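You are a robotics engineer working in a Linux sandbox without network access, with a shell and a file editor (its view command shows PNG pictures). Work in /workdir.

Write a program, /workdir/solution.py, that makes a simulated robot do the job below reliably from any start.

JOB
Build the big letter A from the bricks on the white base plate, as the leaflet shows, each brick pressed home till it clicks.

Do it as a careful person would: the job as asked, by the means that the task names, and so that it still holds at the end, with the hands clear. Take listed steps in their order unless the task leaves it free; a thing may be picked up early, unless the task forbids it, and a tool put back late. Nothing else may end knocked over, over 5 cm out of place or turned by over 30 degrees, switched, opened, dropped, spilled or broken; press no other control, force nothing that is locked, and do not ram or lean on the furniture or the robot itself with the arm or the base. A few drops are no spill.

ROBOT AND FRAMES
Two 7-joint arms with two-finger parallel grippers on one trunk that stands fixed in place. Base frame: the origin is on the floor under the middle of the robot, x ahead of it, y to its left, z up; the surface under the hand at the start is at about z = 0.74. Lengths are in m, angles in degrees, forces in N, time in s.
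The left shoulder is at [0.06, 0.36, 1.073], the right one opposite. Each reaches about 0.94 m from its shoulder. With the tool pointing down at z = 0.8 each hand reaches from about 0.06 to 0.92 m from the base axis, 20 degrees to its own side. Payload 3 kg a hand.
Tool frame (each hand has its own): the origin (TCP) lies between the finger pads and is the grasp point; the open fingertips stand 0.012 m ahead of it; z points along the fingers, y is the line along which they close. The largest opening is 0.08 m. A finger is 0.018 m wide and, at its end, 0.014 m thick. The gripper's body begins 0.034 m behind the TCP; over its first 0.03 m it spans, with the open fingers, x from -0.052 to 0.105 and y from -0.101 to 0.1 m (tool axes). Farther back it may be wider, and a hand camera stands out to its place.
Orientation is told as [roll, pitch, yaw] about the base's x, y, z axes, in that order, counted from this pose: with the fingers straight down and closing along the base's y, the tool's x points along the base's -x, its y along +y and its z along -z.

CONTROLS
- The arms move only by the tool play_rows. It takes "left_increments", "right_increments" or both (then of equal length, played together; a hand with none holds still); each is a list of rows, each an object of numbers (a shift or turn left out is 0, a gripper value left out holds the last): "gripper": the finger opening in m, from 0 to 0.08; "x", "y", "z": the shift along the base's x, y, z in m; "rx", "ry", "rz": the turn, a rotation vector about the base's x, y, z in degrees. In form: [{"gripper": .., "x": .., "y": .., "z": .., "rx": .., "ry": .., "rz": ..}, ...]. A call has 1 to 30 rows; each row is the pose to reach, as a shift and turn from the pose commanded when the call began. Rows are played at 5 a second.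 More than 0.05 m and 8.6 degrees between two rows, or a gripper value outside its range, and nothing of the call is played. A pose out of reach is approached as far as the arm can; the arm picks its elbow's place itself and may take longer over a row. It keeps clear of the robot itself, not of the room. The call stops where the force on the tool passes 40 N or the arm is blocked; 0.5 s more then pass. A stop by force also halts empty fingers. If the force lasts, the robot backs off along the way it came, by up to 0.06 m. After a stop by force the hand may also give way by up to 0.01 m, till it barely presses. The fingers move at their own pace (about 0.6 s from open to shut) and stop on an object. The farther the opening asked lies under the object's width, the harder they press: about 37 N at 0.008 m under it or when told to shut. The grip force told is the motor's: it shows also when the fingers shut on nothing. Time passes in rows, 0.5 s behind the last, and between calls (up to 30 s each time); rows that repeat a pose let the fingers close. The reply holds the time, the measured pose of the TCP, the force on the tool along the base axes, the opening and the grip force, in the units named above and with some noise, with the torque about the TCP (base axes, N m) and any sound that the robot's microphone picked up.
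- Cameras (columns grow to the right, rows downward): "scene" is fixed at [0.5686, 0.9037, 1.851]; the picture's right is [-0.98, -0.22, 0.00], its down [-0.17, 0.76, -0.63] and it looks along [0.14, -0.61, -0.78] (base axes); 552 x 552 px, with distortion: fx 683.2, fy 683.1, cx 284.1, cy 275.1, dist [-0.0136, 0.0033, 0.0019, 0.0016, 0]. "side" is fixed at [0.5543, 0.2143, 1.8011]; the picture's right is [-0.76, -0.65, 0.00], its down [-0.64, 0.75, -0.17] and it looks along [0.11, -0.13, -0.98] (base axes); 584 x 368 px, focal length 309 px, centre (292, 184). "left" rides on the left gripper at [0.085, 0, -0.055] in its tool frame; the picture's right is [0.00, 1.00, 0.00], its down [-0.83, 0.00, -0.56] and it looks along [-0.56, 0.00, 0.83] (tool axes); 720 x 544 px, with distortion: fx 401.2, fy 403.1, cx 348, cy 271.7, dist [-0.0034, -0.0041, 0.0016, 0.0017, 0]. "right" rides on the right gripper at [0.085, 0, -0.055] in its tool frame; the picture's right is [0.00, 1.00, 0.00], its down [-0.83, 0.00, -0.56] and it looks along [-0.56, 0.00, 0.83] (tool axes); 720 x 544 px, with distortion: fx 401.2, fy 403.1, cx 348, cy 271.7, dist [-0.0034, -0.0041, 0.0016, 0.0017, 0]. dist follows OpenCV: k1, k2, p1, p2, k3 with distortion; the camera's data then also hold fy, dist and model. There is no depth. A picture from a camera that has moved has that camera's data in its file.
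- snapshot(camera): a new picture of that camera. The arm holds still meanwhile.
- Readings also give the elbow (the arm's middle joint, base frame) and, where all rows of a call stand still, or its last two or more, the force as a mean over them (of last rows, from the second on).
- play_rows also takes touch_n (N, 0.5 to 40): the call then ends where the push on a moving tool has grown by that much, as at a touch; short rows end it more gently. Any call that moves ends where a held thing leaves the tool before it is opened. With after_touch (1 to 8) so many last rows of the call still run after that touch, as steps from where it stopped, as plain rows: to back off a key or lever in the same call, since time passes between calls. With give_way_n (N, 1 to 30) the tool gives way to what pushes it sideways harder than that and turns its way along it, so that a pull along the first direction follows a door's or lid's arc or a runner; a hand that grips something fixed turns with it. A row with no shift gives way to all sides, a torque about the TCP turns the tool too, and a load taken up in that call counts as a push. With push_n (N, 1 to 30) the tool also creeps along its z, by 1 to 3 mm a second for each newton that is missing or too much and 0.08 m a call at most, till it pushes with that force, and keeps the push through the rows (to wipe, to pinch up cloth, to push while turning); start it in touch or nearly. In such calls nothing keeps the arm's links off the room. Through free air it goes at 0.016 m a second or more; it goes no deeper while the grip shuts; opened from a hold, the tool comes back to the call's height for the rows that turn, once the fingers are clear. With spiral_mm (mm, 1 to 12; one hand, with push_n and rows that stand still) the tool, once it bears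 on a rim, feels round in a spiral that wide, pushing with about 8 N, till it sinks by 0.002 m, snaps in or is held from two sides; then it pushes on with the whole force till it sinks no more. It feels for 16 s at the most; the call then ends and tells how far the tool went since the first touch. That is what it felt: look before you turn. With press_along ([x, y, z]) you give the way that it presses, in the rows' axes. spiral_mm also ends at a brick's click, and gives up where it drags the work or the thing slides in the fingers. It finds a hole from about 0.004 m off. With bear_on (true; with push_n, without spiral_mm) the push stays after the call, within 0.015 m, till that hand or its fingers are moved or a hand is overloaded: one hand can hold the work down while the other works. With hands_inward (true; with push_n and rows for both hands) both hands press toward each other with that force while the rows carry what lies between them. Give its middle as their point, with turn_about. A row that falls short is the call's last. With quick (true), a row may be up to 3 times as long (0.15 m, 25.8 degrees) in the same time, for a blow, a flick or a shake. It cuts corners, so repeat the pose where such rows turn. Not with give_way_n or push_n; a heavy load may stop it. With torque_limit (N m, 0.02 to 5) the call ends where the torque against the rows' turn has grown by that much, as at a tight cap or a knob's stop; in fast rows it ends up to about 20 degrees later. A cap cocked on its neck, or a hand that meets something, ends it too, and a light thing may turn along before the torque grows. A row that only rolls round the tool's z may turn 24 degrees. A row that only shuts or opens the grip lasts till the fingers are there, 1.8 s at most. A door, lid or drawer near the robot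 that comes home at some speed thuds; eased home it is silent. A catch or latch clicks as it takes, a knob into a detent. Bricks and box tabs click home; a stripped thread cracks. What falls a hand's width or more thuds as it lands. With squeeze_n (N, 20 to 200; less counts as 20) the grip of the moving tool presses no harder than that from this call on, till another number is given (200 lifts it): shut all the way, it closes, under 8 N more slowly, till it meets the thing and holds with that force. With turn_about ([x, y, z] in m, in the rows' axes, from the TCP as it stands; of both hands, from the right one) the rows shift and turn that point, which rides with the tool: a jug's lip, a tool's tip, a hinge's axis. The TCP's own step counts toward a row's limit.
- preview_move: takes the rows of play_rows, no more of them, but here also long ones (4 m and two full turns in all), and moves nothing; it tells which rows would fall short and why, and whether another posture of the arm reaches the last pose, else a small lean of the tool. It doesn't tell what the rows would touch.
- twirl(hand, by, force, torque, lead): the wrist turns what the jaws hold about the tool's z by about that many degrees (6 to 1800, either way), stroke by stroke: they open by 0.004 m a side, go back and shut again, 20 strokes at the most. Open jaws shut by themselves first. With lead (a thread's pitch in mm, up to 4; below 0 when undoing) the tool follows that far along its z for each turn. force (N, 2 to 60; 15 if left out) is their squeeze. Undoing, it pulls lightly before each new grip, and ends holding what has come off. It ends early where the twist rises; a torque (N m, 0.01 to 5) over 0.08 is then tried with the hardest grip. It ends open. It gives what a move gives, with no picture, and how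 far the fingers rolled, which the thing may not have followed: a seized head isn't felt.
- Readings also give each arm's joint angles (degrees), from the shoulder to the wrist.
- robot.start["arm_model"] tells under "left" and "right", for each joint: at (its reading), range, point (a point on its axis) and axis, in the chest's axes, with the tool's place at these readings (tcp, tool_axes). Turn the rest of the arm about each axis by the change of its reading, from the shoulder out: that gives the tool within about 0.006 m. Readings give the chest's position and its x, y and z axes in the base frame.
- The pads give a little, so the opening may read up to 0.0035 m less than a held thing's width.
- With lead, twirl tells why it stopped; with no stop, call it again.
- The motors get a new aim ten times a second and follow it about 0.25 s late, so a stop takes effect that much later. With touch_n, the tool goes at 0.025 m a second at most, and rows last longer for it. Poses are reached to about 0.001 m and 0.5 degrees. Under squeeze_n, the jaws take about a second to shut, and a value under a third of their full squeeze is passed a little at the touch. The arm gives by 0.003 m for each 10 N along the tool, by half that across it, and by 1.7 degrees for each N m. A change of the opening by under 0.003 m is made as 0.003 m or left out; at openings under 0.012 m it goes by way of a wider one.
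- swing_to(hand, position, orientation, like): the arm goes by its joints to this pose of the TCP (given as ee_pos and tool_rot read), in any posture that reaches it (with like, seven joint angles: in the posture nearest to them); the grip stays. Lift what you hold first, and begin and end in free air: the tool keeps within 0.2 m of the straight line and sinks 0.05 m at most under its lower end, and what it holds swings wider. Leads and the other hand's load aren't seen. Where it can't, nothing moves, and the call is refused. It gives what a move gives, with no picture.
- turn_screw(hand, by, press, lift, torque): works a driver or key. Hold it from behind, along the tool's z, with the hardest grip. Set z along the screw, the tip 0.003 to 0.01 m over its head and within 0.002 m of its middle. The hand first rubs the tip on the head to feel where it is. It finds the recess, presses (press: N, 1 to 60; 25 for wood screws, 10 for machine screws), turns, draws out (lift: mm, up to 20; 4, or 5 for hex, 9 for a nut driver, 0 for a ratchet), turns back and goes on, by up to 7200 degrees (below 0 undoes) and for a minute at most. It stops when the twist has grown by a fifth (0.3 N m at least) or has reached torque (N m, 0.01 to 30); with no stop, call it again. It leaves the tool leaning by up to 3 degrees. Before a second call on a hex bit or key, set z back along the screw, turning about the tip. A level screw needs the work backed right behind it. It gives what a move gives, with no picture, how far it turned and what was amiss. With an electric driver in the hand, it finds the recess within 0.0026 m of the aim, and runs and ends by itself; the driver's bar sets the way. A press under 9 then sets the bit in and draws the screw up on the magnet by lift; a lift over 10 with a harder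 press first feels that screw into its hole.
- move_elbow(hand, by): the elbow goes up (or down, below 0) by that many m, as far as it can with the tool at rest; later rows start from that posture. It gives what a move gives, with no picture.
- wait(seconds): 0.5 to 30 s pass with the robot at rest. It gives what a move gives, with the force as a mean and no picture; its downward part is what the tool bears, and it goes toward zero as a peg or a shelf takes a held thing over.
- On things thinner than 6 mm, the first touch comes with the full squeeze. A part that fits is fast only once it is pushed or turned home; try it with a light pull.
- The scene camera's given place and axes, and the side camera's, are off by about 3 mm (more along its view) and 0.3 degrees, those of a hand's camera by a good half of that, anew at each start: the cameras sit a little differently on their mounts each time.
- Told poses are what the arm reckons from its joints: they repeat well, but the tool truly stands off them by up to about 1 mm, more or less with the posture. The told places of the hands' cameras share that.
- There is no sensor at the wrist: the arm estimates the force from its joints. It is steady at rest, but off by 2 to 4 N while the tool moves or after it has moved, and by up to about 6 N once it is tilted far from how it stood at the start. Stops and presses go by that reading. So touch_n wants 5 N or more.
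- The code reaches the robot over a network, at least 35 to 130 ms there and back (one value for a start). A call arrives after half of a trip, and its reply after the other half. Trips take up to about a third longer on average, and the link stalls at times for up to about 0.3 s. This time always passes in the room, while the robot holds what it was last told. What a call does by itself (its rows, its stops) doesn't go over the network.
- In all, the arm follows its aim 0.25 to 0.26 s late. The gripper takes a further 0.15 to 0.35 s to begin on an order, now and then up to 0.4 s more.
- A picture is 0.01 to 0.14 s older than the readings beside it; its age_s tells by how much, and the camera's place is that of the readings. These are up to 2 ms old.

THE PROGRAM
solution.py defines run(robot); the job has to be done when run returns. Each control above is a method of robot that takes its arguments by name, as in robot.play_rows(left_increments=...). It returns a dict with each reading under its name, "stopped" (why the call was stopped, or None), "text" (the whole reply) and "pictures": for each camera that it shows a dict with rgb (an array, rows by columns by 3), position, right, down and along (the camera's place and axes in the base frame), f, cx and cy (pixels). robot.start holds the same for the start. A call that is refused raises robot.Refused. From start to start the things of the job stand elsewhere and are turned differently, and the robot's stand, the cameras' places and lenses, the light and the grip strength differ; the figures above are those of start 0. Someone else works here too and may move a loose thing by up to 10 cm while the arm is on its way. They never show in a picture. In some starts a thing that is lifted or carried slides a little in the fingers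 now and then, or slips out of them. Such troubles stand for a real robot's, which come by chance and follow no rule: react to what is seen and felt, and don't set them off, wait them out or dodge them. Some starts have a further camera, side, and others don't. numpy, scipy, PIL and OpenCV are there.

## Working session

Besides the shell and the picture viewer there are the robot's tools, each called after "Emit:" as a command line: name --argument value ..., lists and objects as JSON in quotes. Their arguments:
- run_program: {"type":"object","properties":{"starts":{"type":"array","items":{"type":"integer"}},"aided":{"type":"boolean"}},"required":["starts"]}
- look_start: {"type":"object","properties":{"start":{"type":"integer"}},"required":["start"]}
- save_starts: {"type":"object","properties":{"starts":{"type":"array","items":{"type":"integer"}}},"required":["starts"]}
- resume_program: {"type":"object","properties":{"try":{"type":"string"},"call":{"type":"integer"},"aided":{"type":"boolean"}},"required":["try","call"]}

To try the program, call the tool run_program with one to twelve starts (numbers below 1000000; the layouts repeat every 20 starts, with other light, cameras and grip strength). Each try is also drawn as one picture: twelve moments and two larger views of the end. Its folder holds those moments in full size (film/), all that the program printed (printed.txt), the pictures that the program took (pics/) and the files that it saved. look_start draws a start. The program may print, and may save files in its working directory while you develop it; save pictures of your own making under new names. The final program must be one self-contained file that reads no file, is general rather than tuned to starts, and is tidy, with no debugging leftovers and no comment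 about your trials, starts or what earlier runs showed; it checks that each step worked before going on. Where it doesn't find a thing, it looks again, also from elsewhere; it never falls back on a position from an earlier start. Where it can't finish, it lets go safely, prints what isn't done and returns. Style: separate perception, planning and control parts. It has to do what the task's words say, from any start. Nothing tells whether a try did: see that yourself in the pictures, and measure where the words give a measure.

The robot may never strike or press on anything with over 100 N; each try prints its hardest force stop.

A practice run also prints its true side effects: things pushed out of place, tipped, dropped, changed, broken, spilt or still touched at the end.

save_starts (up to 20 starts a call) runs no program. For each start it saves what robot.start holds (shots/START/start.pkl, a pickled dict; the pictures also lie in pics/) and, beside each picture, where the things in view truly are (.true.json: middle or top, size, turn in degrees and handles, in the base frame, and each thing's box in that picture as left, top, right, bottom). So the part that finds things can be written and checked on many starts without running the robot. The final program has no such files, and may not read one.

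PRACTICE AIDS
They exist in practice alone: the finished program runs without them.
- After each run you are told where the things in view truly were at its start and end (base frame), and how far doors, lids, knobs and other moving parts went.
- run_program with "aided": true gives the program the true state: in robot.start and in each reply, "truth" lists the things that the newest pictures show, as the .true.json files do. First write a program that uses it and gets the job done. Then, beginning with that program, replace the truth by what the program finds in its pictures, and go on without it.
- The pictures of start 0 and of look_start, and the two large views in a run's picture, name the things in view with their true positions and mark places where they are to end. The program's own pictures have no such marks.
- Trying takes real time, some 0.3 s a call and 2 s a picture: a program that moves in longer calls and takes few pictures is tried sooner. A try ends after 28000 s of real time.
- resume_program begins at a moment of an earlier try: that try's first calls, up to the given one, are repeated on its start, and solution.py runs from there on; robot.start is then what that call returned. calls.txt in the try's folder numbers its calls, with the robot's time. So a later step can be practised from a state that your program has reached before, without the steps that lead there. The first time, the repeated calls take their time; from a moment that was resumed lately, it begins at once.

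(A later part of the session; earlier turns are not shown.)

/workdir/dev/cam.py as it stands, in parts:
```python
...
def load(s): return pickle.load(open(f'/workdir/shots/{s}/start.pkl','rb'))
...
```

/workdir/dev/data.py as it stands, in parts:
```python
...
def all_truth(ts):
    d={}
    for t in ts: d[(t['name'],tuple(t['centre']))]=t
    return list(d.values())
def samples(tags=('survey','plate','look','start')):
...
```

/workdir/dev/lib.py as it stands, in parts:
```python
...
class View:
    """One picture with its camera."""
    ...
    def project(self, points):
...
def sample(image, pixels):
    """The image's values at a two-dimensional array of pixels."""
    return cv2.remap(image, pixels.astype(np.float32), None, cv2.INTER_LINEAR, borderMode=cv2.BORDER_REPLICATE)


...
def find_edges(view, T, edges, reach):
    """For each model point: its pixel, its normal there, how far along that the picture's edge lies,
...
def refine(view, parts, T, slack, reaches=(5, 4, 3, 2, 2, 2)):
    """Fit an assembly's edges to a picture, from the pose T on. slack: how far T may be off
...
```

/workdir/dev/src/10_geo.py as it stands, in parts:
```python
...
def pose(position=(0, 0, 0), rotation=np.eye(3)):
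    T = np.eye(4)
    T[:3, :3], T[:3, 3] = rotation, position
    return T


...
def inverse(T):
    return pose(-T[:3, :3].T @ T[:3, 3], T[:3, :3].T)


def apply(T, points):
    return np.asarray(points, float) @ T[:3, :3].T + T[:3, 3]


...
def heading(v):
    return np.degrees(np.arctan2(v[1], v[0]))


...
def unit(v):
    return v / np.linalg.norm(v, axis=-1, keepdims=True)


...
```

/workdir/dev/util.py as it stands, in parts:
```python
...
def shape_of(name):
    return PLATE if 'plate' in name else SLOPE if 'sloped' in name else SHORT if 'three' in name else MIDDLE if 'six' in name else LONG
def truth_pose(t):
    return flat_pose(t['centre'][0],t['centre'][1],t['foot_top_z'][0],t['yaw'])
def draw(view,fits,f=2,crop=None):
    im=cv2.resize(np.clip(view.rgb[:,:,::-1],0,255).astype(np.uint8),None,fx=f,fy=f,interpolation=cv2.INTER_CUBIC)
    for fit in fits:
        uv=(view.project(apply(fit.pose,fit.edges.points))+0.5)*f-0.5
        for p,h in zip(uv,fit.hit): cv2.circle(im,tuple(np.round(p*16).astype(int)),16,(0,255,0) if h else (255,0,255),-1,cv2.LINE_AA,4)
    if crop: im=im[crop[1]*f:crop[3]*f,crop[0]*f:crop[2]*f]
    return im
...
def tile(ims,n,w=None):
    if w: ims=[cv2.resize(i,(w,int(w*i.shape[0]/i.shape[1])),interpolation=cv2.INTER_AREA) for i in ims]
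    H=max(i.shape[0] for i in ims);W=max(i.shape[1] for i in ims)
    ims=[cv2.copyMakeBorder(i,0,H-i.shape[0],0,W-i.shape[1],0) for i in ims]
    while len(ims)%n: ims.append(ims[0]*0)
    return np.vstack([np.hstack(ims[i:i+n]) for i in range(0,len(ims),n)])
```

```bash
cd /workdir/dev; cat util.py data.py t6.py build.sh; cat aided1.py
```

```text
import sys,json,pickle,glob,os
sys.path.insert(0,'/workdir/dev')
from lib import *
np.set_printoptions(precision=2,suppress=True,linewidth=200)
def loadpic(path):
    p=json.load(open(path.replace('.png','.json'))); p['rgb']=cv2.imread(path)[:,:,::-1].copy(); return p
def shape_of(name):
    return PLATE if 'plate' in name else SLOPE if 'sloped' in name else SHORT if 'three' in name else MIDDLE if 'six' in name else LONG
def truth_pose(t):
    return flat_pose(t['centre'][0],t['centre'][1],t['foot_top_z'][0],t['yaw'])
def draw(view,fits,f=2,crop=None):
    im=cv2.resize(np.clip(view.rgb[:,:,::-1],0,255).astype(np.uint8),None,fx=f,fy=f,interpolation=cv2.INTER_CUBIC)
    for fit in fits:
        uv=(view.project(apply(fit.pose,fit.edges.points))+0.5)*f-0.5
        for p,h in zip(uv,fit.hit): cv2.circle(im,tuple(np.round(p*16).astype(int)),16,(0,255,0) if h else (255,0,255),-1,cv2.LINE_AA,4)
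    if crop: im=im[crop[1]*f:crop[3]*f,crop[0]*f:crop[2]*f]
    return im
def show(T): return np.r_[T[:3,3]*1000,Rotation.from_matrix(T[:3,:3]).as_euler('xyz',degrees=True)]
def tile(ims,n,w=None):
    if w: ims=[cv2.resize(i,(w,int(w*i.shape[0]/i.shape[1])),interpolation=cv2.INTER_AREA) for i in ims]
    H=max(i.shape[0] for i in ims);W=max(i.shape[1] for i in ims)
    ims=[cv2.copyMakeBorder(i,0,H-i.shape[0],0,W-i.shape[1],0) for i in ims]
    while len(ims)%n: ims.append(ims[0]*0)
    return np.vstack([np.hstack(ims[i:i+n]) for i in range(0,len(ims),n)])
from util import *
def all_truth(ts):
    d={}
    for t in ts: d[(t['name'],tuple(t['centre']))]=t
    return list(d.values())
def samples(tags=('survey','plate','look','start')):
    for f in sorted(glob.glob('/workdir/runs/006_start*/log.pkl')):
        for e in pickle.load(open(f,'rb')):
            if e['tag'].split()[0] in tags: yield f[18:25]+' '+e['tag'][:6]+' '+e['hand'],e['pic'],e['truth']
    if 'start' in tags:
      for s in range(20):
        st=pickle.load(open(f'/workdir/shots/{s}/start.pkl','rb'))
        for h in('left','right'):
            yield f'shot{s} {h}',st['pictures'][h],json.load(open(f'/workdir/shots/{s}/pics/000_{h}.true.json'))['things']
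from data import *
MOUNT=pose((0.085,0,-0.055),Rotation.from_euler('xyz',[-34.2,0,90],degrees=True).as_matrix())
def pad_edges(w,p):
    xf,xb,zt,zb,yo,yi=p
    P=[];D=[]
    for s in(-1,1):
        a,b=s*(w/2+yi),s*(w/2+yo)
        loop=[((xf,a,zt),(xf,b,zt)),((xf,b,zt),(xf,b,zb)),((xb,b,zb),(xb,a,zb))]
        for u,v in loop:
            u=np.array(u);v=np.array(v)
            P.append(u+np.linspace(.1,.9,12)[:,None]*(v-u)); D.append(np.tile(s*unit(v-u),(12,1)))
    P=np.vstack(P);D=np.vstack(D)
    return Edges(P,D,np.full(len(P),HOLE),np.zeros(len(P),int))
def fitpads(v,p):
    T=v.pose@inverse(MOUNT); e=pad_edges(0.08,p)
    g=np.array(list(itertools.product(np.arange(-7,7.1,1),np.arange(-6,6.1,1),np.arange(-6,6.1,1.5))))*1e-3@v.pose[:3,:3].T
    P=apply(T,e.points); uv=v.project(P); al=unit(v.project(apply(T,e.points+1e-4*e.tangents))-uv); n=np.c_[-al[:,1],al[:,0]]
    uv=v.project(P[None]+g[:,None]); L=np.log(v.rgb.mean(-1)+10)
    sc=np.clip(sample(L,uv+3*n)-sample(L,uv-3*n),-.5,.5).mean(1)
    T[:3,3]+=g[sc.argmax()]
    for r in (4,3,2,2):
        px,n,o,s=find_edges(v,T,e,r)
        J=np.stack([np.sum((v.project(apply(T,e.points)+1e-5*d)-px)*n,1)*1e5 for d in np.eye(3)],1)
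        w=s/(1+o**2); st=np.linalg.solve(J.T*w@J+np.eye(3),J.T@(w*o)); T[:3,3]+=st
    return T,Fit(T,e,(np.abs(o)<.9)&(s>.2)),o
if __name__=='__main__':
  p=(.00875,-.00875,.009,-.009,.0085,.002)
  out=[];O=[];ims=[]
  for name,pic,truth in samples(('survey','start','plate')):
    v=View(pic); T,f,o=fitpads(v,p); T0=v.pose@inverse(MOUNT)
    d=(inverse(T0)@T)[:3,3]*1e3
    es=[]
    for t in truth:
        S=shape_of(t['name']); G=truth_pose(t)
        if S is PLATE:
            ff=refine(v,[(S,np.eye(4))],G,[.01,.01,.01,.3,.3,5],(5,4,3,2,2,2))
            if ff.hit.mean()>.7 and ff.hit.sum()>500: es.append(T0[:3,:3].T@(ff.pose[:3,3]-G[:3,3])*1e3)
    if 'start' in name: print(name,d,f.hit.mean().round(2),es)
    out.append(d);O.append(o.reshape(6,12).mean(1))
    if len(ims)<4 and 'left' in name: ims.append(draw(v,[f],2,(60,360,660,500)))
  print(np.mean(out,0),np.std(out,0),np.median(O,0))
  cv2.imwrite('a.png',tile(ims[::2],1))
#!/bin/bash
cat /workdir/dev/src/[0-9]*.py > /workdir/dev/lib.py
import numpy as np, pickle, time
from scipy.spatial.transform import Rotation as Rot
R0=np.diag([-1.,1,-1])
def RR(rpy): return Rot.from_euler('xyz',rpy,degrees=True).as_matrix()@R0
def wrap(a): return (a+180)%360-180
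LOG=[]
class Arm:
    def __init__(s,robot,h):
        s.robot=robot;s.h=h;s.r=robot.start; s.sync(); s.home=s.p.copy()
    def sync(s):
        s.p=np.array(s.r[s.h+'_ee_pos']); s.rpy=np.array(s.r[s.h+'_tool_rot'],float); 
    def rows(s,rows,say=False,**kw):
        s.r=r=s.robot.play_rows(**{s.h+'_increments':rows},**kw); s.sync(); h=s.h
        if say or r['stopped'] or 'heard' in r: print('   ',r['t'],r[h+'_ee_pos'],r[h+'_tool_rot'],r[h+'_wrist_force'],r[h+'_torque'],r[h+'_grip_width'],r.get('heard'),(r['stopped'] or '')[:120])
        return r
    def go(s,p,rpy,g=None,step=0.045,hold=0,**kw):
        p=np.array(p,float); rpy=np.array(rpy,float)
        r0=s.rpy.copy(); r0[2]=s.yaw+wrap(r0[2]-s.yaw) if hasattr(s,'yaw') else r0[2]
        d=p-s.p; w=rpy-r0; R=RR(r0)
        n=int(max(1,np.ceil(np.linalg.norm(d)/step),np.ceil(np.linalg.norm(w)/8)))
        if n>28:
            s.go(s.p+d/2,r0+w/2,g,step); return s.go(p,rpy,g,step,hold,**kw)
        rows=[]
        for i in range(n+hold):
            f=min(1,(i+1)/n)
            rows.append(dict(zip(('x','y','z','rx','ry','rz'),map(float,np.r_[d*f,Rot.from_matrix(RR(r0+w*f)@R.T).as_rotvec(degrees=True)]))))
        if g is not None:
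            for r in rows: r['gripper']=g
        s.yaw=rpy[2]
        return s.rows(rows,**kw)
    def snap(s,tag,cam=None):
        r=s.robot.snapshot(camera=cam or s.h); p=dict(r['pictures'][cam or s.h]); 
        LOG.append(dict(tag=tag,hand=s.h,pic=p,truth=r.get('truth'),p=s.p,rpy=s.rpy,w=s.r[s.h+'_grip_width']))
        return r['truth']
PLAN=[('blue two-by-three',0,-72),('blue two-by-three',0,72),('orange',1,-72),('orange',1,72),('red',2,-56),('red',2,56),('green',3,-56),('green',3,56),('yellow',4,0),('blue',5,-40),('blue',5,40),('orange',6,-40),('orange',6,40),('pink two-by-six',7,0),('pink two-by-two',8,-16),('pink two-by-two',8,16)]
def things(t):
    if isinstance(t,dict): return t.get('things') or sum([things(v) for v in t.values()],[])
    return t
def run(robot):
    t0=time.time()
    try: job(robot)
    finally:
        pickle.dump(LOG,open('log.pkl','wb')); print('real',time.time()-t0)
def job(robot):
    A={h:Arm(robot,h) for h in('left','right')}
    print(str(robot.start['truth'])[:300])
    T0=things(robot.start['truth'])
    plate=[t for t in T0 if 'plate' in t['name']][0]
    for h,sg in(('left',1),('right',-1)):
        A[h].go([0.45,0.3*sg+plate['centre'][1],1.03],[0,20,0]); A[h].snap('survey')
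    known={}
    for name,lev,u in PLAN:
        pc=np.array(plate['centre'])
        T=things(A['left'].snap('scene','scene')) if lev==8 and u>0 else T0
        c=[t for t in T if t['name'].startswith(name) and t['centre'][2]<0.76 and np.linalg.norm(np.array(t['centre'])-pc)>0.13 and not t.get('used')]
        if not c and lev==8:
            A['left'].go([0.45,0.3+pc[1],0.95],[0,0,0]); T=things(A['left'].snap('survey'))
            c=[t for t in T if t['name'].startswith(name) and t['centre'][2]<0.76]
        b=max(c,key=lambda t:abs(wrap(2*(t['yaw']+90)))); b['used']=1
        h='left' if b['centre'][1]>pc[1] else 'right'; a=A[h]; o=A['left' if h=='right' else 'right']; sg=1 if h=='left' else -1
        print(name,lev,u,h,b['centre'],b['yaw'])
        o.go([0.45,-0.35*sg+pc[1],1.0],[0,0,o.yaw])
        yw=lambda y:(y+150)%180-150 if h=='left' else (y+30)%180-30
        y=yw(b['yaw']); a.go([*b['centre'][:2],max(0.85,a.p[2]-0.1)],[0,0,y],g=0.08); a.go([*b['centre'][:2],0.83],[0,0,y])
        T=things(a.snap('look '+name)); b2=min([t for t in T if t['name']==b['name']],key=lambda t:np.linalg.norm(np.array(t['centre'])-b['centre']))
        if np.linalg.norm(np.array(b2['centre'])-b['centre'])>0.003: print('MOVED',b2); b=b2; y=yw(b['yaw'])
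        a.go([*b['centre'][:2],0.795],[0,0,y],g=0.04)
        a.go([*b['centre'][:2],0.7635],[0,0,y],step=0.01,touch_n=10)
        a.rows([{'gripper':0.0}],say=True)
        zb=0.7464+lev*0.0192+0.0185
        a.go([*b['centre'][:2],zb+0.04],[0,0,y])
        def tgt():
            py=(plate['yaw']+90)%180-90
            return np.array(plate['centre'][:2])+u/1000*np.array([np.cos(np.radians(py)),np.sin(np.radians(py))]),py
        t,py=tgt()
        if lev==8: py=py+ (0 if np.cos(np.radians(b['yaw']-y))*u>0 else -180)
        a.go([*t,zb+0.04],[0,0,py]); T=things(a.snap('above '+name))
        p2=[t for t in T if 'plate' in t['name']]
        if p2:
            if np.linalg.norm(np.array(p2[0]['centre'])-plate['centre'])>0.003: print('PLATE MOVED',p2[0])
            plate=p2[0]
        held=min([t for t in T if t['name']==b['name']],key=lambda t:np.linalg.norm(np.array(t['centre'])-a.p))
        print('   held',np.round(np.array(held['centre'])-a.p,4),held['yaw'],held['tilt'],a.rpy,a.r[h+'_grip_width'])
        if a.r[h+'_grip_width']<0.02: print('LOST'); return
        t,p_=tgt(); py=py+wrap(2*(p_-py))/2
        t=t-(np.array(held['centre'])-a.p)[:2]
        a.go([*t,zb+0.010],[0,0,py],step=0.02); a.go([*t,zb+0.008],[0,0,py],say=True)
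        a.snap('near '+name)
        a.go([*t,zb-0.005],[0,0,py],step=0.002,touch_n=6,say=True)
        r=a.rows([{}]*6,push_n=25,say=True)
        if 'heard' not in r:
            r=a.rows([{}]*6,push_n=30,say=True)
        if 'heard' not in r:
            r=a.rows([{}]*2,push_n=30,spiral_mm=2,say=True)
        a.rows([{'z':0.005},{'z':0.008}],say=True)
        a.rows([{'gripper':0.05}],say=True)
        a.go([*t,zb+0.05],[0,0,py],say=True)
        T=things(a.snap('after '+name))
        print('   end',[(t['name'][:14],t['centre'],t['yaw'],t['tilt']) for t in T if t['name']==b['name'] and np.linalg.norm(np.array(t['centre'][:2])-a.p[:2])<0.02 or 'plate' in t['name']])
        p2=[t for t in T if 'plate' in t['name']]
        if p2: plate=p2[0]
    a.go([0.45,0.35*sg+pc[1],1.0],[0,0,0])
```

View /workdir/start0/pics/000_left.png

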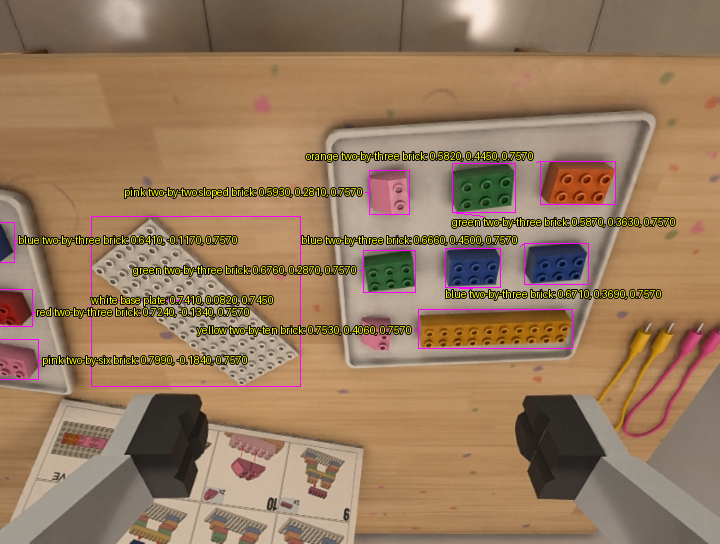

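View /workdir/start0/pics/000_scene.png

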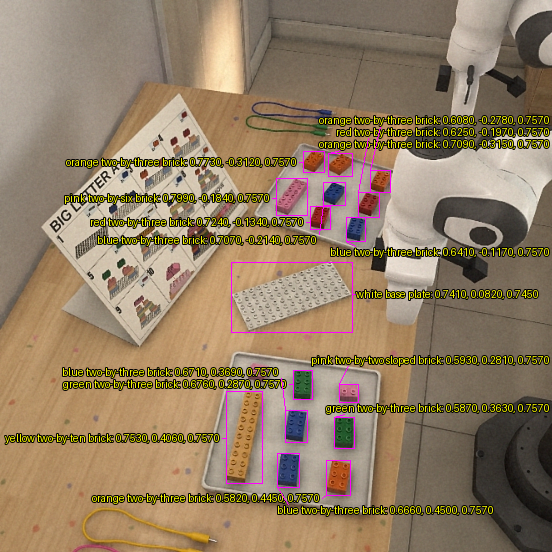

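```bash
cd /workdir/dev; cat > t7.py <<'E'
from data import *
L=pickle.load(open('../runs/005_start15/log.pkl','rb'))
for i,e in enumerate(L): print(i,e['tag'],e['hand'],e['p']*1000,e['rpy'],e['w'])
E
python t7.py
```

```text
0 survey left [ 449.9  226.5 1029.6] [-0.2 20.  -0.1] 0.08
1 survey right [ 449.6 -373.8 1029.7] [ 0.2 20.1  0.2] 0.08
2 look blue two-by-three right [ 580.8 -332.4  829.6] [ -0.2   0.1 109.8] 0.08
3 above blue two-by-three right [496.6 -68.8 804.6] [ 0.2  0.1 -2.8] 0.0307
4 near blue two-by-three right [500.2 -68.  773.2] [-0.2 -0.4 -3.3] 0.0307
5 after blue two-by-three right [499.7 -69.7 814.8] [ 0.3 -0.2 -2.9] 0.0499
6 look blue two-by-three left [521.4 283.1 831. ] [  0.    0.1 -92. ] 0.08
7 above blue two-by-three left [641.9 -78.4 804.2] [ 0.4  0.1 -2.1] 0.0307
8 near blue two-by-three left [642.6 -78.3 772.5] [-0.4  0.  -1.7] 0.0307
9 after blue two-by-three left [640.3 -76.5 807.2] [ 0.4  0.  -2.3] 0.0499
10 look orange right [ 524.8 -406.9  830.6] [ 0.1 -0.3  4.9] 0.0797
11 above orange right [500.6 -76.8 824.4] [ 0.   0.2 -1.9] 0.0307
12 near orange right [499.9 -74.8 792.6] [ 0.   0.1 -1.8] 0.0307
13 after orange right [499.7 -75.8 832.6] [-0.3  0.3 -2.4] 0.0499
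14 look orange right [ 630.4 -414.4  830.7] [-0.1 -0.3 75.8] 0.0797
15 above orange right [643.4 -80.5 823.3] [-0.1 -0.3  0.3] 0.0307
16 near orange right [645.3 -82.3 792.3] [ 0.   0.2 -0.2] 0.0307
17 after orange right [643.9 -82.4 830.6] [-0.3  0.2 -0.2] 0.0499
18 look red right [ 474.3 -312.5  829.3] [ 0.1  0.2 80.8] 0.0797
19 above red right [516.7 -81.6 842.8] [ 0.2 -0.1  0.3] 0.0307
20 near red right [517.6 -82.2 812. ] [-0.4  0.  -0.2] 0.0307
21 after red right [517.7 -82.6 852.9] [ 0.  -0.3  0.2] 0.0499
22 look red right [ 567.5 -241.4  830.2] [-0.2  0.4 89.2] 0.0797
23 above red right [623.9 -71.5 843.3] [-0.2 -0.1 -0.6] 0.0307
24 near red right [624.1 -71.3 811.2] [-0.1 -0.1 -1.1] 0.0307
25 after red right [624.1 -71.6 850. ] [ 0.1  0.3 -1.2] 0.0499
26 look green left [518.  202.1 830.2] [  0.3  -0.1 -86.6] 0.0797
27 above green left [512.  -68.  862.2] [ 0.3  0.1 -1. ] 0.0307
28 near green left [512.6 -68.  830.2] [-0.1  0.5 -1.1] 0.0307
29 after green left [511.4 -68.2 872.1] [ 0.   0.3 -1.1] 0.0499
30 look green left [437.6 287.1 829.6] [ -0.1   0.3 -86.7] 0.08
31 above green left [629.4 -73.7 861.5] [ 0.1 -0.1 -2.9] 0.0307
32 near green left [629.1 -73.1 831. ] [ 0.1 -0.1 -3.1] 0.0307
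33 after green left [627.9 -73.1 866.9] [ 0.2  0.3 -3. ] 0.0496
34 look yellow left [606.3 312.4 829.3] [ -0.2   0.3 -92.8] 0.0797
35 above yellow left [574.2 -70.8 881.6] [ 0.3 -0.1 -2.7] 0.0
```

```bash
cd /workdir/dev; cat > t7.py <<'E'
from data import *
L=pickle.load(open('../runs/005_start15/log.pkl','rb'))
cv2.imwrite('a.png',tile([L[i]['pic']['rgb'][:,:,::-1].copy() for i in (3,27,31,32)],2))
E
python t7.py
```

```text
(no output)
```

View /workdir/dev/a.png

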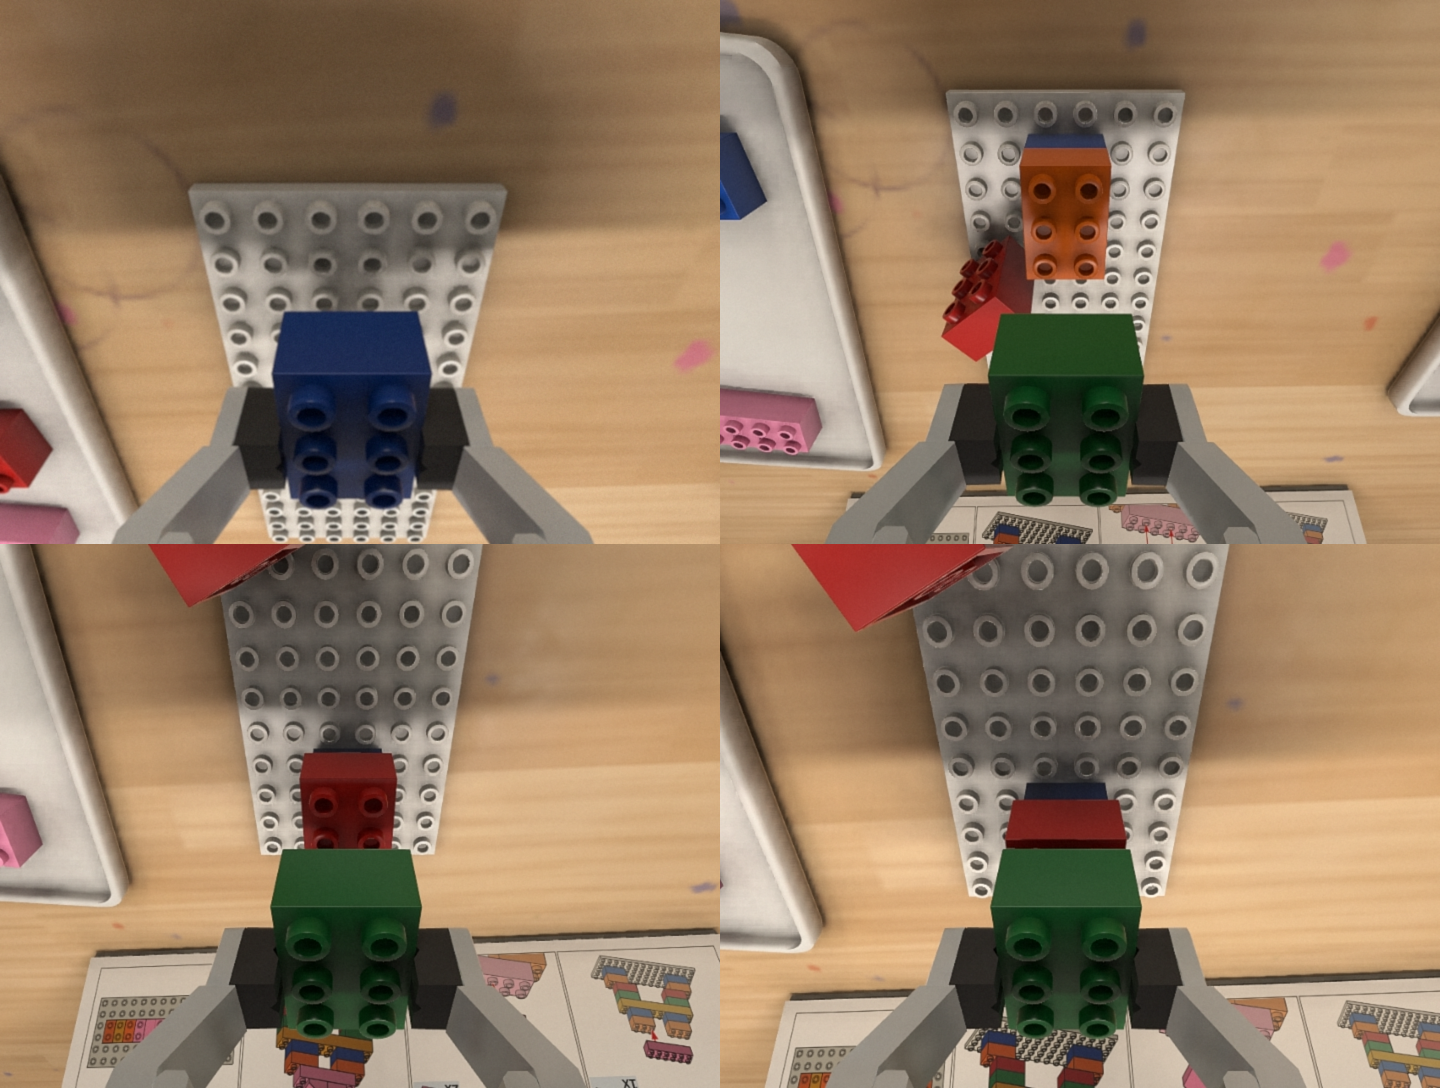

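```bash
cd /workdir/dev; cat > t7.py <<'E'
from data import *
ims=[]
for s,h in ((1,'left'),(2,'right'),(5,'left'),(7,'right')):
    st=pickle.load(open(f'/workdir/shots/{s}/start.pkl','rb'))
    im=st['pictures'][h]['rgb'][370:510,90:230,::-1]
    im=(255*(im/255.)**0.6).astype(np.uint8)
    ims.append(cv2.resize(im,None,fx=3,fy=3,interpolation=cv2.INTER_CUBIC))
cv2.imwrite('a.png',tile(ims,4))
E
python t7.py
```

```text
(no output)
```

View /workdir/dev/a.png

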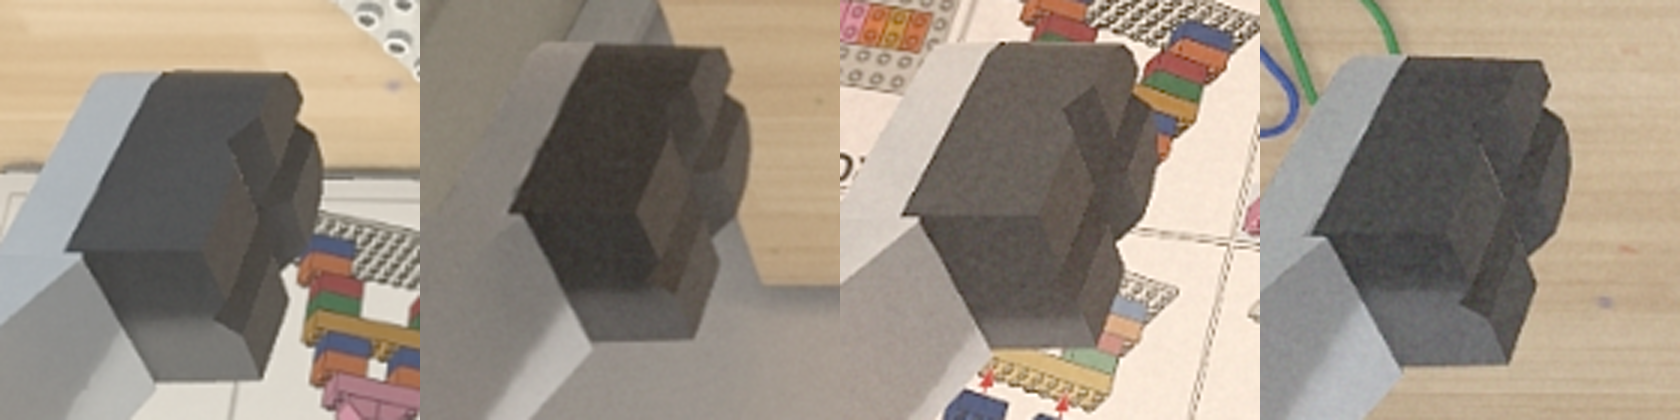

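```bash
cd /workdir/dev; cat > t6.py <<'E'
from data import *
from scipy.optimize import least_squares
MOUNT=pose((0.085,0,-0.055),Rotation.from_euler('xyz',[-34.2,0,90],degrees=True).as_matrix())
def pad_edges(w,p):
    xf,xb,zt,zb,y1,y2,y3,y4=p
    P=[];D=[]
    for s in(-1,1):
        h=w/2
        loop=[((xf,h+.003,zt),(xf,h+y1,zt)),((xf,h+y1,zt),(xf,h+y2,zb)),((xf,h+y3,zb),(xb,h+y4,zb)),((xb,h+y4,zb),(xb,h+.003,zb))]
        for u,v in loop:
            u=np.array(u)*(1,s,1);v=np.array(v)*(1,s,1)
            P.append(u+np.linspace(.12,.88,12)[:,None]*(v-u)); D.append(np.tile(SG*s*unit(v-u),(12,1)))
    P=np.vstack(P);D=np.vstack(D)
    return Edges(P,D,np.full(len(P),HOLE),np.zeros(len(P),int))
SG=-1
def fitpads(v,p):
    T=v.pose@inverse(MOUNT); e=pad_edges(0.08,p)
    g=np.array(list(itertools.product(np.arange(-7,7.1,1),np.arange(-6,6.1,1),np.arange(-6,6.1,1.5))))*1e-3@v.pose[:3,:3].T
    P=apply(T,e.points); uv=v.project(P); al=unit(v.project(apply(T,e.points+1e-4*e.tangents))-uv); n=np.c_[-al[:,1],al[:,0]]
    uv=v.project(P[None]+g[:,None]); L=np.log(v.rgb.mean(-1)+10)
    sc=np.clip(sample(L,uv+3*n)-sample(L,uv-3*n),-.5,.5).mean(1)
    T[:3,3]+=g[sc.argmax()]
    for r in (4,3,2,2):
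        px,n,o,s=find_edges(v,T,e,r)
        J=np.stack([np.sum((v.project(apply(T,e.points)+1e-5*d)-px)*n,1)*1e5 for d in np.eye(3)],1)
        w=s/(1+o**2); st=np.linalg.solve(J.T*w@J+np.eye(3),J.T@(w*o)); T[:3,3]+=st
    return T,Fit(T,e,(np.abs(o)<.9)&(s>.2)),(px+n*o[:,None],n,s)
if __name__=='__main__':
  S=[(n,View(pic),t) for n,pic,t in samples(('survey','start','plate'))]
  v=S[0][1]; T=v.pose@inverse(MOUNT)
  def res(p):
    xf,xb,zt,zb,y1,y2,y3,y4=p
    P=[(xf,-.04-y1,zt),(xf,-.04-y2,zb),(xf,-.04-y3,zb),(xb,-.04-y4,zb)]
    return np.r_[(v.project(apply(T,P))-[(143,387),(112,446),(118,447),(138,489)]).ravel(),(xf+xb)*1e3,(y1-.0115)*1e3]
  p=least_squares(res,(.009,-.009,.012,-.009,.012,.012,.011,.011),x_scale=1e-3).x; print(p*1e3,res(p))
  ref={}
  for name,v,truth in S:
    T0=v.pose@inverse(MOUNT)
    for t in truth:
        Sh=shape_of(t['name']); G=truth_pose(t)
        if Sh is PLATE:
            ff=refine(v,[(Sh,np.eye(4))],G,[.01,.01,.01,.3,.3,5],(5,4,3,2,2,2))
            if ff.hit.mean()>.7 and ff.hit.sum()>500: ref[id(v)]=T0[:3,:3].T@(ff.pose[:3,3]-G[:3,3])*1e3
  for it in range(3):
    R=[fitpads(v,p) for _,v,_ in S]
    d=np.array([(inverse(v.pose@inverse(MOUNT))@r[0])[:3,3]*1e3 for r,(_,v,_) in zip(R,S)])
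    print(p*1e3,np.mean([r[1].hit.mean() for r in R]),min([r[1].hit.mean() for r in R]),d.mean(0),d.std(0))
    dd=np.array([di-ref[id(v)] for di,(_,v,_) in zip(d,S) if id(v) in ref]); print('  vs plate',len(dd),dd.mean(0),dd.std(0))
    m=d.mean(0)*1e-3
    def res(p):
        e=pad_edges(.08,p)
        return np.concatenate([np.sum((v.project(apply(r[0],e.points-m))-r[2][0])*r[2][1],1)*r[2][2] for r,(_,v,_) in zip(R,S)]+[[(p[0]+p[1])*1e4,(p[4]-.0115)*1e4]])
    p=least_squares(res,p,x_scale=1e-3,loss='soft_l1').x
  for di,(n,v,_) in zip(d,S):
    if id(v) in ref and 'shot' not in n: print(n,di,ref[id(v)])
  cv2.imwrite('a.png',tile([draw(S[i][1],[R[i][1]],2,(60,360,660,500)) for i in (0,9,40)],1))
E
python t6.py
```

```text
[ 8.06 -8.63  9.25 -6.34  9.54  9.37  8.1   8.86] [-0.47 -0.25 -0.    0.61  0.   -0.37  0.   -0.25 -0.57 -1.96]
[ 8.06 -8.63  9.25 -6.34  9.54  9.37  8.1   8.86] 0.7525297619047621 0.5729166666666666 [0.45 0.12 0.54] [1.51 1.16 1.64]
  vs plate 51 [0.02 0.4  0.35] [0.74 0.94 0.84]
[ 7.81 -7.83 10.35 -6.08 10.03 10.05  7.95  7.99] 0.9757440476190475 0.7708333333333334 [-0.03  0.13  0.03] [1.52 1.16 1.64]
  vs plate 51 [-0.45  0.4  -0.17] [0.74 0.94 0.84]
[ 7.75 -7.79 10.39 -6.11 10.07 10.1   7.89  7.9 ] 0.9770833333333333 0.7916666666666666 [-0.    0.13  0.  ] [1.52 1.16 1.64]
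  vs plate 51 [-0.43  0.4  -0.19] [0.74 0.95 0.84]
start20 survey left [ 4.33  0.85 -3.56] [ 4.36  0.62 -3.88]
start20 survey right [ 0.57 -1.3   1.14] [-0.55 -3.32 -0.13]
start20 plate left [ 4.32  0.84 -3.57] [ 3.95  0.58 -3.4 ]
start21 survey left [-1.06  0.94  1.79] [ 0.15 -1.15  1.63]
start21 plate left [-1.1   0.93  1.79] [-1.56 -0.27  1.77]
start22 survey left [ 1.13 -0.61 -1.74] [ 0.06 -1.53 -2.6 ]
start22 plate right [-0.73 -2.59  2.07] [-0.96 -3.07  1.97]
start23 survey left [ 0.49  0.88 -0.75] [0.09 2.67 1.01]
start23 survey right [-1.99 -1.03  1.81] [-0.72 -0.74  0.98]
start23 plate right [-1.98 -1.04  1.82] [-2.33 -1.11  1.58]
start24 survey left [ 2.09  1.67 -2.21] [ 3.1  -0.45 -2.46]
start24 plate left [ 2.07  1.67 -2.21] [ 2.73 -0.28 -1.71]
start25 survey left [0.7  0.3  0.38] [0.6  0.75 0.87]
start25 survey right [-1.64  0.31 -0.57] [-0.57  0.07 -0.75]
start25 plate right [-1.64  0.31 -0.56] [-0.8   0.2  -1.31]
start26 survey right [-0.76  0.25  0.32] [-1.62 -1.08 -0.97]
start26 plate left [-0.36 -0.69  1.14] [-0.9  -1.75  1.31]
start27 survey right [-1.23  1.01  0.03] [-0.57 -0.51  1.3 ]
start28 survey left [-0.98  1.31  1.73] [0.09 0.44 2.4 ]
start28 plate left [-0.99  1.31  1.72] [-0.72  0.02  2.49]
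start29 survey left [ 0.9  -1.03  0.27] [ 2.21 -2.03  0.12]
start29 plate left [ 0.9  -1.02  0.26] [ 1.97 -1.5   1.35]/workdir/dev/t6.py:43: RuntimeWarning: Mean of empty slice.
  if ff.hit.mean()>.7 and ff.hit.sum()>500: ref[id(v)]=T0[:3,:3].T@(ff.pose[:3,3]-G[:3,3])*1e3
numpy/_core/_methods.py:144: RuntimeWarning: invalid value encountered in scalar divide
  ret = ret.dtype.type(ret / rcount)
```

View /workdir/dev/a.png

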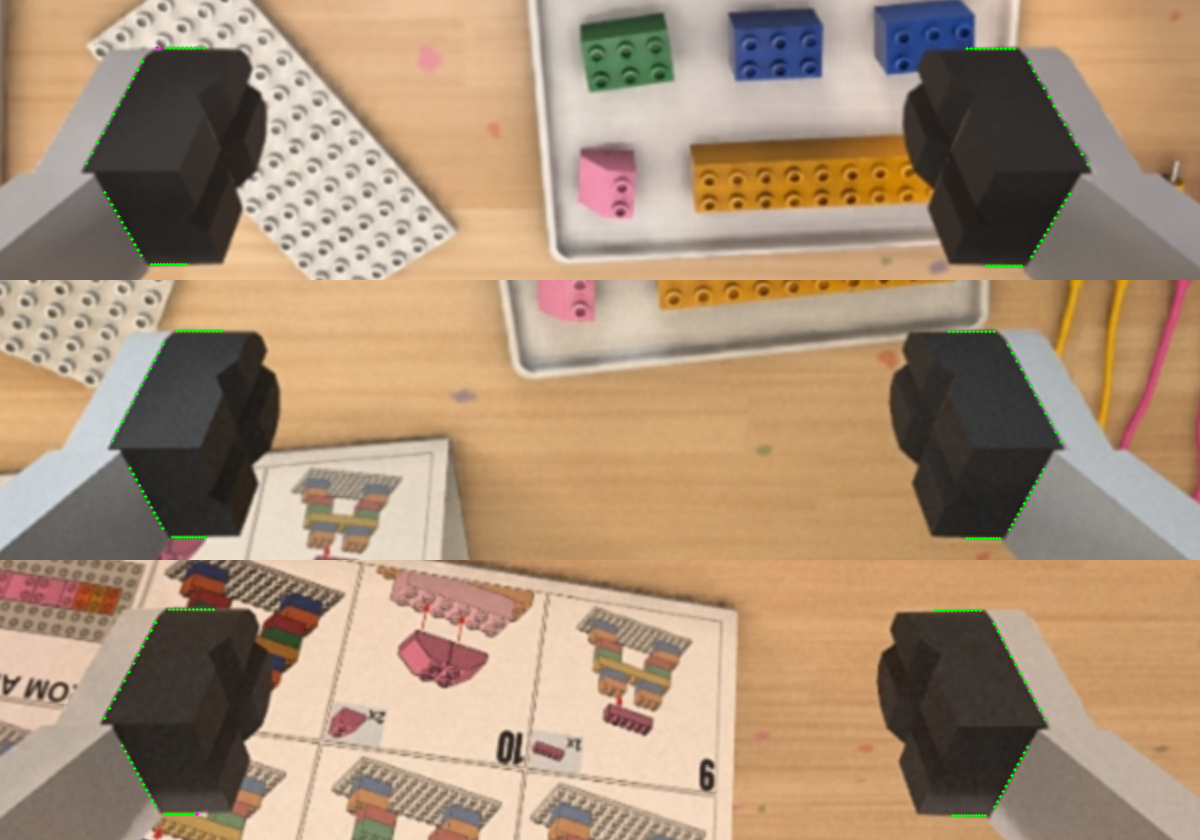

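```bash
cd /workdir/dev
cat > t7.py <<'E'
from data import *
SH={'L':np.array([.06,.36]),'R':np.array([.06,-.36])}
for s in range(20):
    T=all_truth(sum([json.load(open(f))['things'] for f in glob.glob(f'/workdir/shots/{s}/pics/*.true.json')],[]))
    p=[t for t in T if 'plate' in t['name']][0]; c=np.array(p['centre'][:2]); a=np.array([np.cos(np.radians(p['yaw'])),np.sin(np.radians(p['yaw']))])
    if a[0]<0:a=-a
    d=lambda u,h:np.linalg.norm(c+u*a-SH[h])
    br=[t for t in T if 'brick' in t['name']]
    far=max(min(np.linalg.norm(np.array(t['centre'][:2])-SH[h]) for h in 'LR') for t in br)
    print(s,c,int(heading(a)),'72: L%.3f R%.3f'%(d(.072,'L'),d(.072,'R')),' 56: L%.3f R%.3f'%(max(d(.056,'L'),d(-.056,'L')),max(d(.056,'R'),d(-.056,'R'))),' 0: L%.3f R%.3f'%(d(0,'L'),d(0,'R')),'farbrick %.3f'%far)
E
python t7.py; python - <<'E'
import pickle
st=pickle.load(open('/workdir/shots/0/start.pkl','rb'))
print(st.keys()); import pprint; print(st['arm_model']['left'])
E
```

```text
0 [0.74 0.08] 36 72: L0.776 R0.884  56: L0.767 R0.868  0: L0.736 R0.812 farbrick 0.760
1 [0.66 0.07] 29 72: L0.707 R0.810  56: L0.697 R0.795  0: L0.663 R0.739 farbrick 0.616
2 [ 0.61 -0.01] -20 72: L0.737 R0.698  56: L0.722 R0.687  0: L0.667 R0.651 farbrick 0.575
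3 [ 0.61 -0.  ] -26 72: L0.728 R0.692  56: L0.712 R0.682  0: L0.656 R0.652 farbrick 0.574
4 [0.59 0.01] 29 72: L0.676 R0.721  56: L0.668 R0.705  0: L0.641 R0.649 farbrick 0.600
5 [ 0.49 -0.07] 31 72: L0.628 R0.590  56: L0.623 R0.574  0: L0.607 R0.518 farbrick 0.515
6 [0.64 0.04] -18 72: L0.733 R0.751  56: L0.717 R0.740  0: L0.662 R0.705 farbrick 0.684
7 [ 0.58 -0.04] -14 72: L0.720 R0.659  56: L0.705 R0.647  0: L0.653 R0.607 farbrick 0.618
8 [0.63 0.01] 85 72: L0.639 R0.720  56: L0.695 R0.709  0: L0.668 R0.673 farbrick 0.615
9 [0.67 0.04] 34 72: L0.727 R0.799  56: L0.718 R0.783  0: L0.691 R0.727 farbrick 0.629
10 [0.54 0.05] -24 72: L0.639 R0.662  56: L0.623 R0.654  0: L0.568 R0.628 farbrick 0.583
11 [0.66 0.01] -17 72: L0.765 R0.756  56: L0.749 R0.745  0: L0.694 R0.707 farbrick 0.645
12 [0.57 0.05] -83 72: L0.642 R0.622  56: L0.631 R0.688  0: L0.595 R0.657 farbrick 0.566
13 [ 0.49 -0.06] -27 72: L0.675 R0.565  56: L0.660 R0.556  0: L0.606 R0.527 farbrick 0.525
14 [0.77 0.07] -38 72: L0.836 R0.855  56: L0.820 R0.848  0: L0.766 R0.827 farbrick 0.748
15 [ 0.57 -0.07] -2 72: L0.727 R0.646  56: L0.714 R0.632  0: L0.668 R0.584 farbrick 0.592
16 [ 0.71 -0.1 ] -34 72: L0.865 R0.740  56: L0.849 R0.730  0: L0.793 R0.698 farbrick 0.694
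17 [ 0.59 -0.17] 23 72: L0.778 R0.637  56: L0.770 R0.621  0: L0.747 R0.565 farbrick 0.632
18 [0.69 0.03] 21 72: L0.765 R0.817  56: L0.754 R0.801  0: L0.715 R0.746 farbrick 0.674
19 [ 0.72 -0.01] 10 72: L0.811 R0.816  56: L0.799 R0.801  0: L0.754 R0.748 farbrick 0.718
dict_keys(['stopped', 'text', 't', 'left_ee_pos', 'left_tool_rot', 'left_wrist_force', 'left_torque', 'left_grip_width', 'left_grasp_force', 'left_joint angles', 'left_elbow', 'right_ee_pos', 'right_tool_rot', 'right_wrist_force', 'right_torque', 'right_grip_width', 'right_grasp_force', 'right_joint angles', 'right_elbow', 'chest position', 'chest axes', 'pictures', 'arm_model'])
{'at': [6.94, -8.14, 6.07, 133.12, 0.97, 54.9, 12.29], 'range': [[-164.0, 164.0], [-99.0, 99.0], [-164.0, 164.0], [6.0, 174.0], [-164.0, 164.0], [-33.0, 179.0], [-209.0, 119.0]], 'point': [[0.06, 0.36, 0.0], [0.06, 0.36, 0.0], [0.0156, 0.3654, 0.3128], [0.0952, 0.3469, 0.3244], [0.4483, 0.2681, 0.1716], [0.4483, 0.2681, 0.1716], [0.5344, 0.2493, 0.0648]], 'axis': [[0.0, 0.0, -1.0], [0.1208, 0.9927, 0.0], [0.1405, -0.0171, -0.9899], [0.2241, 0.9745, 0.015], [-0.8, 0.1751, 0.5738], [0.2146, 0.9767, 0.0011], [-0.0017, -0.0007, 1.0]], 'slides': [False, False, False, False, False, False, False], 'tcp': [0.5346, 0.2494, -0.0352], 'tool_axes': [[-1.0, 0.0017, -0.0017], [0.0017, 1.0, 0.0007], [0.0017, 0.0007, -1.0]]}
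```

```bash
cd /workdir/dev
python - <<'E'
import json,glob
n={}
for f in glob.glob('/workdir/shots/*/pics/*.true.json'):
    for t in json.load(open(f))['things']: n[t['name']]=t
for k,t in n.items(): print(k,t['size'] if 'size' in t else '',t['foot_top_z'])
E
cat > /workdir/solution.py <<'E'
import numpy as np, pickle
from scipy.spatial.transform import Rotation as Rot
R0=np.diag([-1.,1,-1])
def RR(rpy): return Rot.from_euler('xyz',rpy,degrees=True).as_matrix()@R0
class Arm:
    def __init__(s,robot,h):
        s.robot=robot;s.h=h;s.r=robot.start; s.sync()
    def sync(s):
        s.p=np.array(s.r[s.h+'_ee_pos']); s.rpy=np.array(s.r[s.h+'_tool_rot'],float)
    def rows(s,rows,say=False,**kw):
        s.r=r=s.robot.play_rows(**{s.h+'_increments':rows},**kw); s.sync(); h=s.h
        if say or r['stopped'] or 'heard' in r: print('   ',r['t'],r[h+'_ee_pos'],r[h+'_tool_rot'],r[h+'_wrist_force'],r[h+'_torque'],r[h+'_grip_width'],r.get('heard'),(r['stopped'] or '')[:60])
        return r
    def go(s,p,rpy,g=None,step=0.045,**kw):
        p=np.array(p,float); rpy=np.array(rpy,float); r0=s.rpy.copy()
        d=p-s.p; w=rpy-r0; R=RR(r0)
        n=int(max(1,np.ceil(np.linalg.norm(d)/step),np.ceil(np.linalg.norm(w)/8)))
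        rows=[dict(zip(('x','y','z','rx','ry','rz'),map(float,np.r_[d*f,Rot.from_matrix(RR(r0+w*f)@R.T).as_rotvec(degrees=True)]))) for f in np.arange(1,n+1)/n]
        if g is not None:
            for r in rows: r['gripper']=g
        return s.rows(rows,**kw)
def run(robot):
    a=Arm(robot,'left'); b=Arm(robot,'right')
    print(a.p,a.rpy,b.p)
    a.go([0.5,0.27,1.0],[0,10,0],g=0.08); robot.snapshot(camera='left')
    a.go([0.558,0.316,0.86],[0,0,0]); robot.snapshot(camera='left')
    a.go([0.558,0.316,0.83],[0,0,-90]); robot.snapshot(camera='left')
    a.go([0.558,0.316,0.95],[0,0,0])
    a.go([0.42,-0.05,0.95],[0,0,0]); robot.snapshot(camera='left')
    for pitch in (0,45,60,75,-25,-35,-45):
        print('pitch',pitch)
        yaw=-90
        x,y=0.42,-0.07
        a.go([x,y,0.86],[0,0,yaw],g=0.032)
        a.go([x,y,0.86],[0,pitch,yaw])
        a.go([x,y,0.83 if pitch else 0.77],[0,pitch,yaw])
        a.go([x,y,0.745],[0,pitch,yaw],step=0.003,touch_n=6,say=True)
        if pitch in (60,-35): robot.snapshot(camera='scene')
        a.go([x,y,0.86],[0,pitch,yaw])
E
tail -3 /workdir/runs/005_start15/calls.txt; wc -l /workdir/runs/005_start15/calls.txt
```

```text
white base plate [0.224, 0.096, 0.011] [0.74, 0.751]
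blue two-by-three brick [0.048, 0.032, 0.023] [0.745, 0.768]
orange two-by-three brick [0.048, 0.032, 0.023] [0.745, 0.768]
red two-by-three brick [0.048, 0.032, 0.023] [0.745, 0.768]
green two-by-three brick [0.048, 0.032, 0.023] [0.745, 0.768]
yellow two-by-ten brick [0.16, 0.032, 0.023] [0.745, 0.768]
pink two-by-six brick [0.096, 0.032, 0.023] [0.745, 0.768]
pink two-by-two sloped brick [0.032, 0.032, 0.023] [0.745, 0.768]
170 244.3 s play_rows
171 247.2 s play_rows
172 247.3 s snapshot
172 /workdir/runs/005_start15/calls.txt
```

```bash
cd /workdir; python - <<'E'
s=open('solution.py').read()
s=s.replace("""    a.go([0.42,-0.05,0.95],[0,0,0]); robot.snapshot(camera='left')
""","""    a.go([0.70,0.42,0.95],[0,0,-90]); robot.snapshot(camera='left')
""").replace("x,y=0.42,-0.07","x,y=0.70,0.45")
open('solution.py','w').write(s)
E
python - <<'E'
import json
for t in json.load(open('/workdir/shots/15/pics/000_scene.true.json'))['things']: print(t['name'],t['centre'])
E
```

```text
white base plate [0.569, -0.073, 0.745]
blue two-by-three brick [0.58, -0.332, 0.757]
blue two-by-three brick [0.485, -0.23, 0.757]
orange two-by-three brick [0.524, -0.407, 0.757]
orange two-by-three brick [0.44, 0.369, 0.757]
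red two-by-three brick [0.474, -0.312, 0.757]
red two-by-three brick [0.568, -0.242, 0.757]
green two-by-three brick [0.518, 0.202, 0.757]
green two-by-three brick [0.437, 0.287, 0.757]
yellow two-by-ten brick [0.606, 0.312, 0.757]
blue two-by-three brick [0.521, 0.283, 0.757]
blue two-by-three brick [0.524, 0.365, 0.757]
orange two-by-three brick [0.63, -0.415, 0.757]
orange two-by-three brick [0.463, -0.393, 0.757]
pink two-by-six brick [0.647, -0.286, 0.757]
pink two-by-two sloped brick [0.434, 0.205, 0.757]
```

View /workdir/shots/15/pics/000_scene.png

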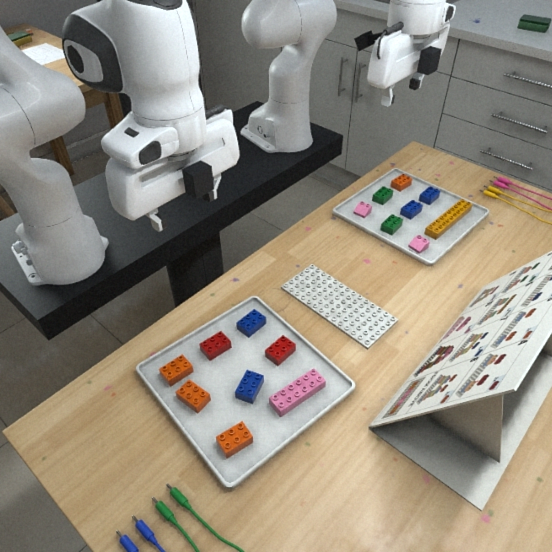

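```bash
cd /workdir; sed -i 's/x,y=0.70,0.45/x,y=0.765,0.36/' solution.py
```

```text
(no output)
```

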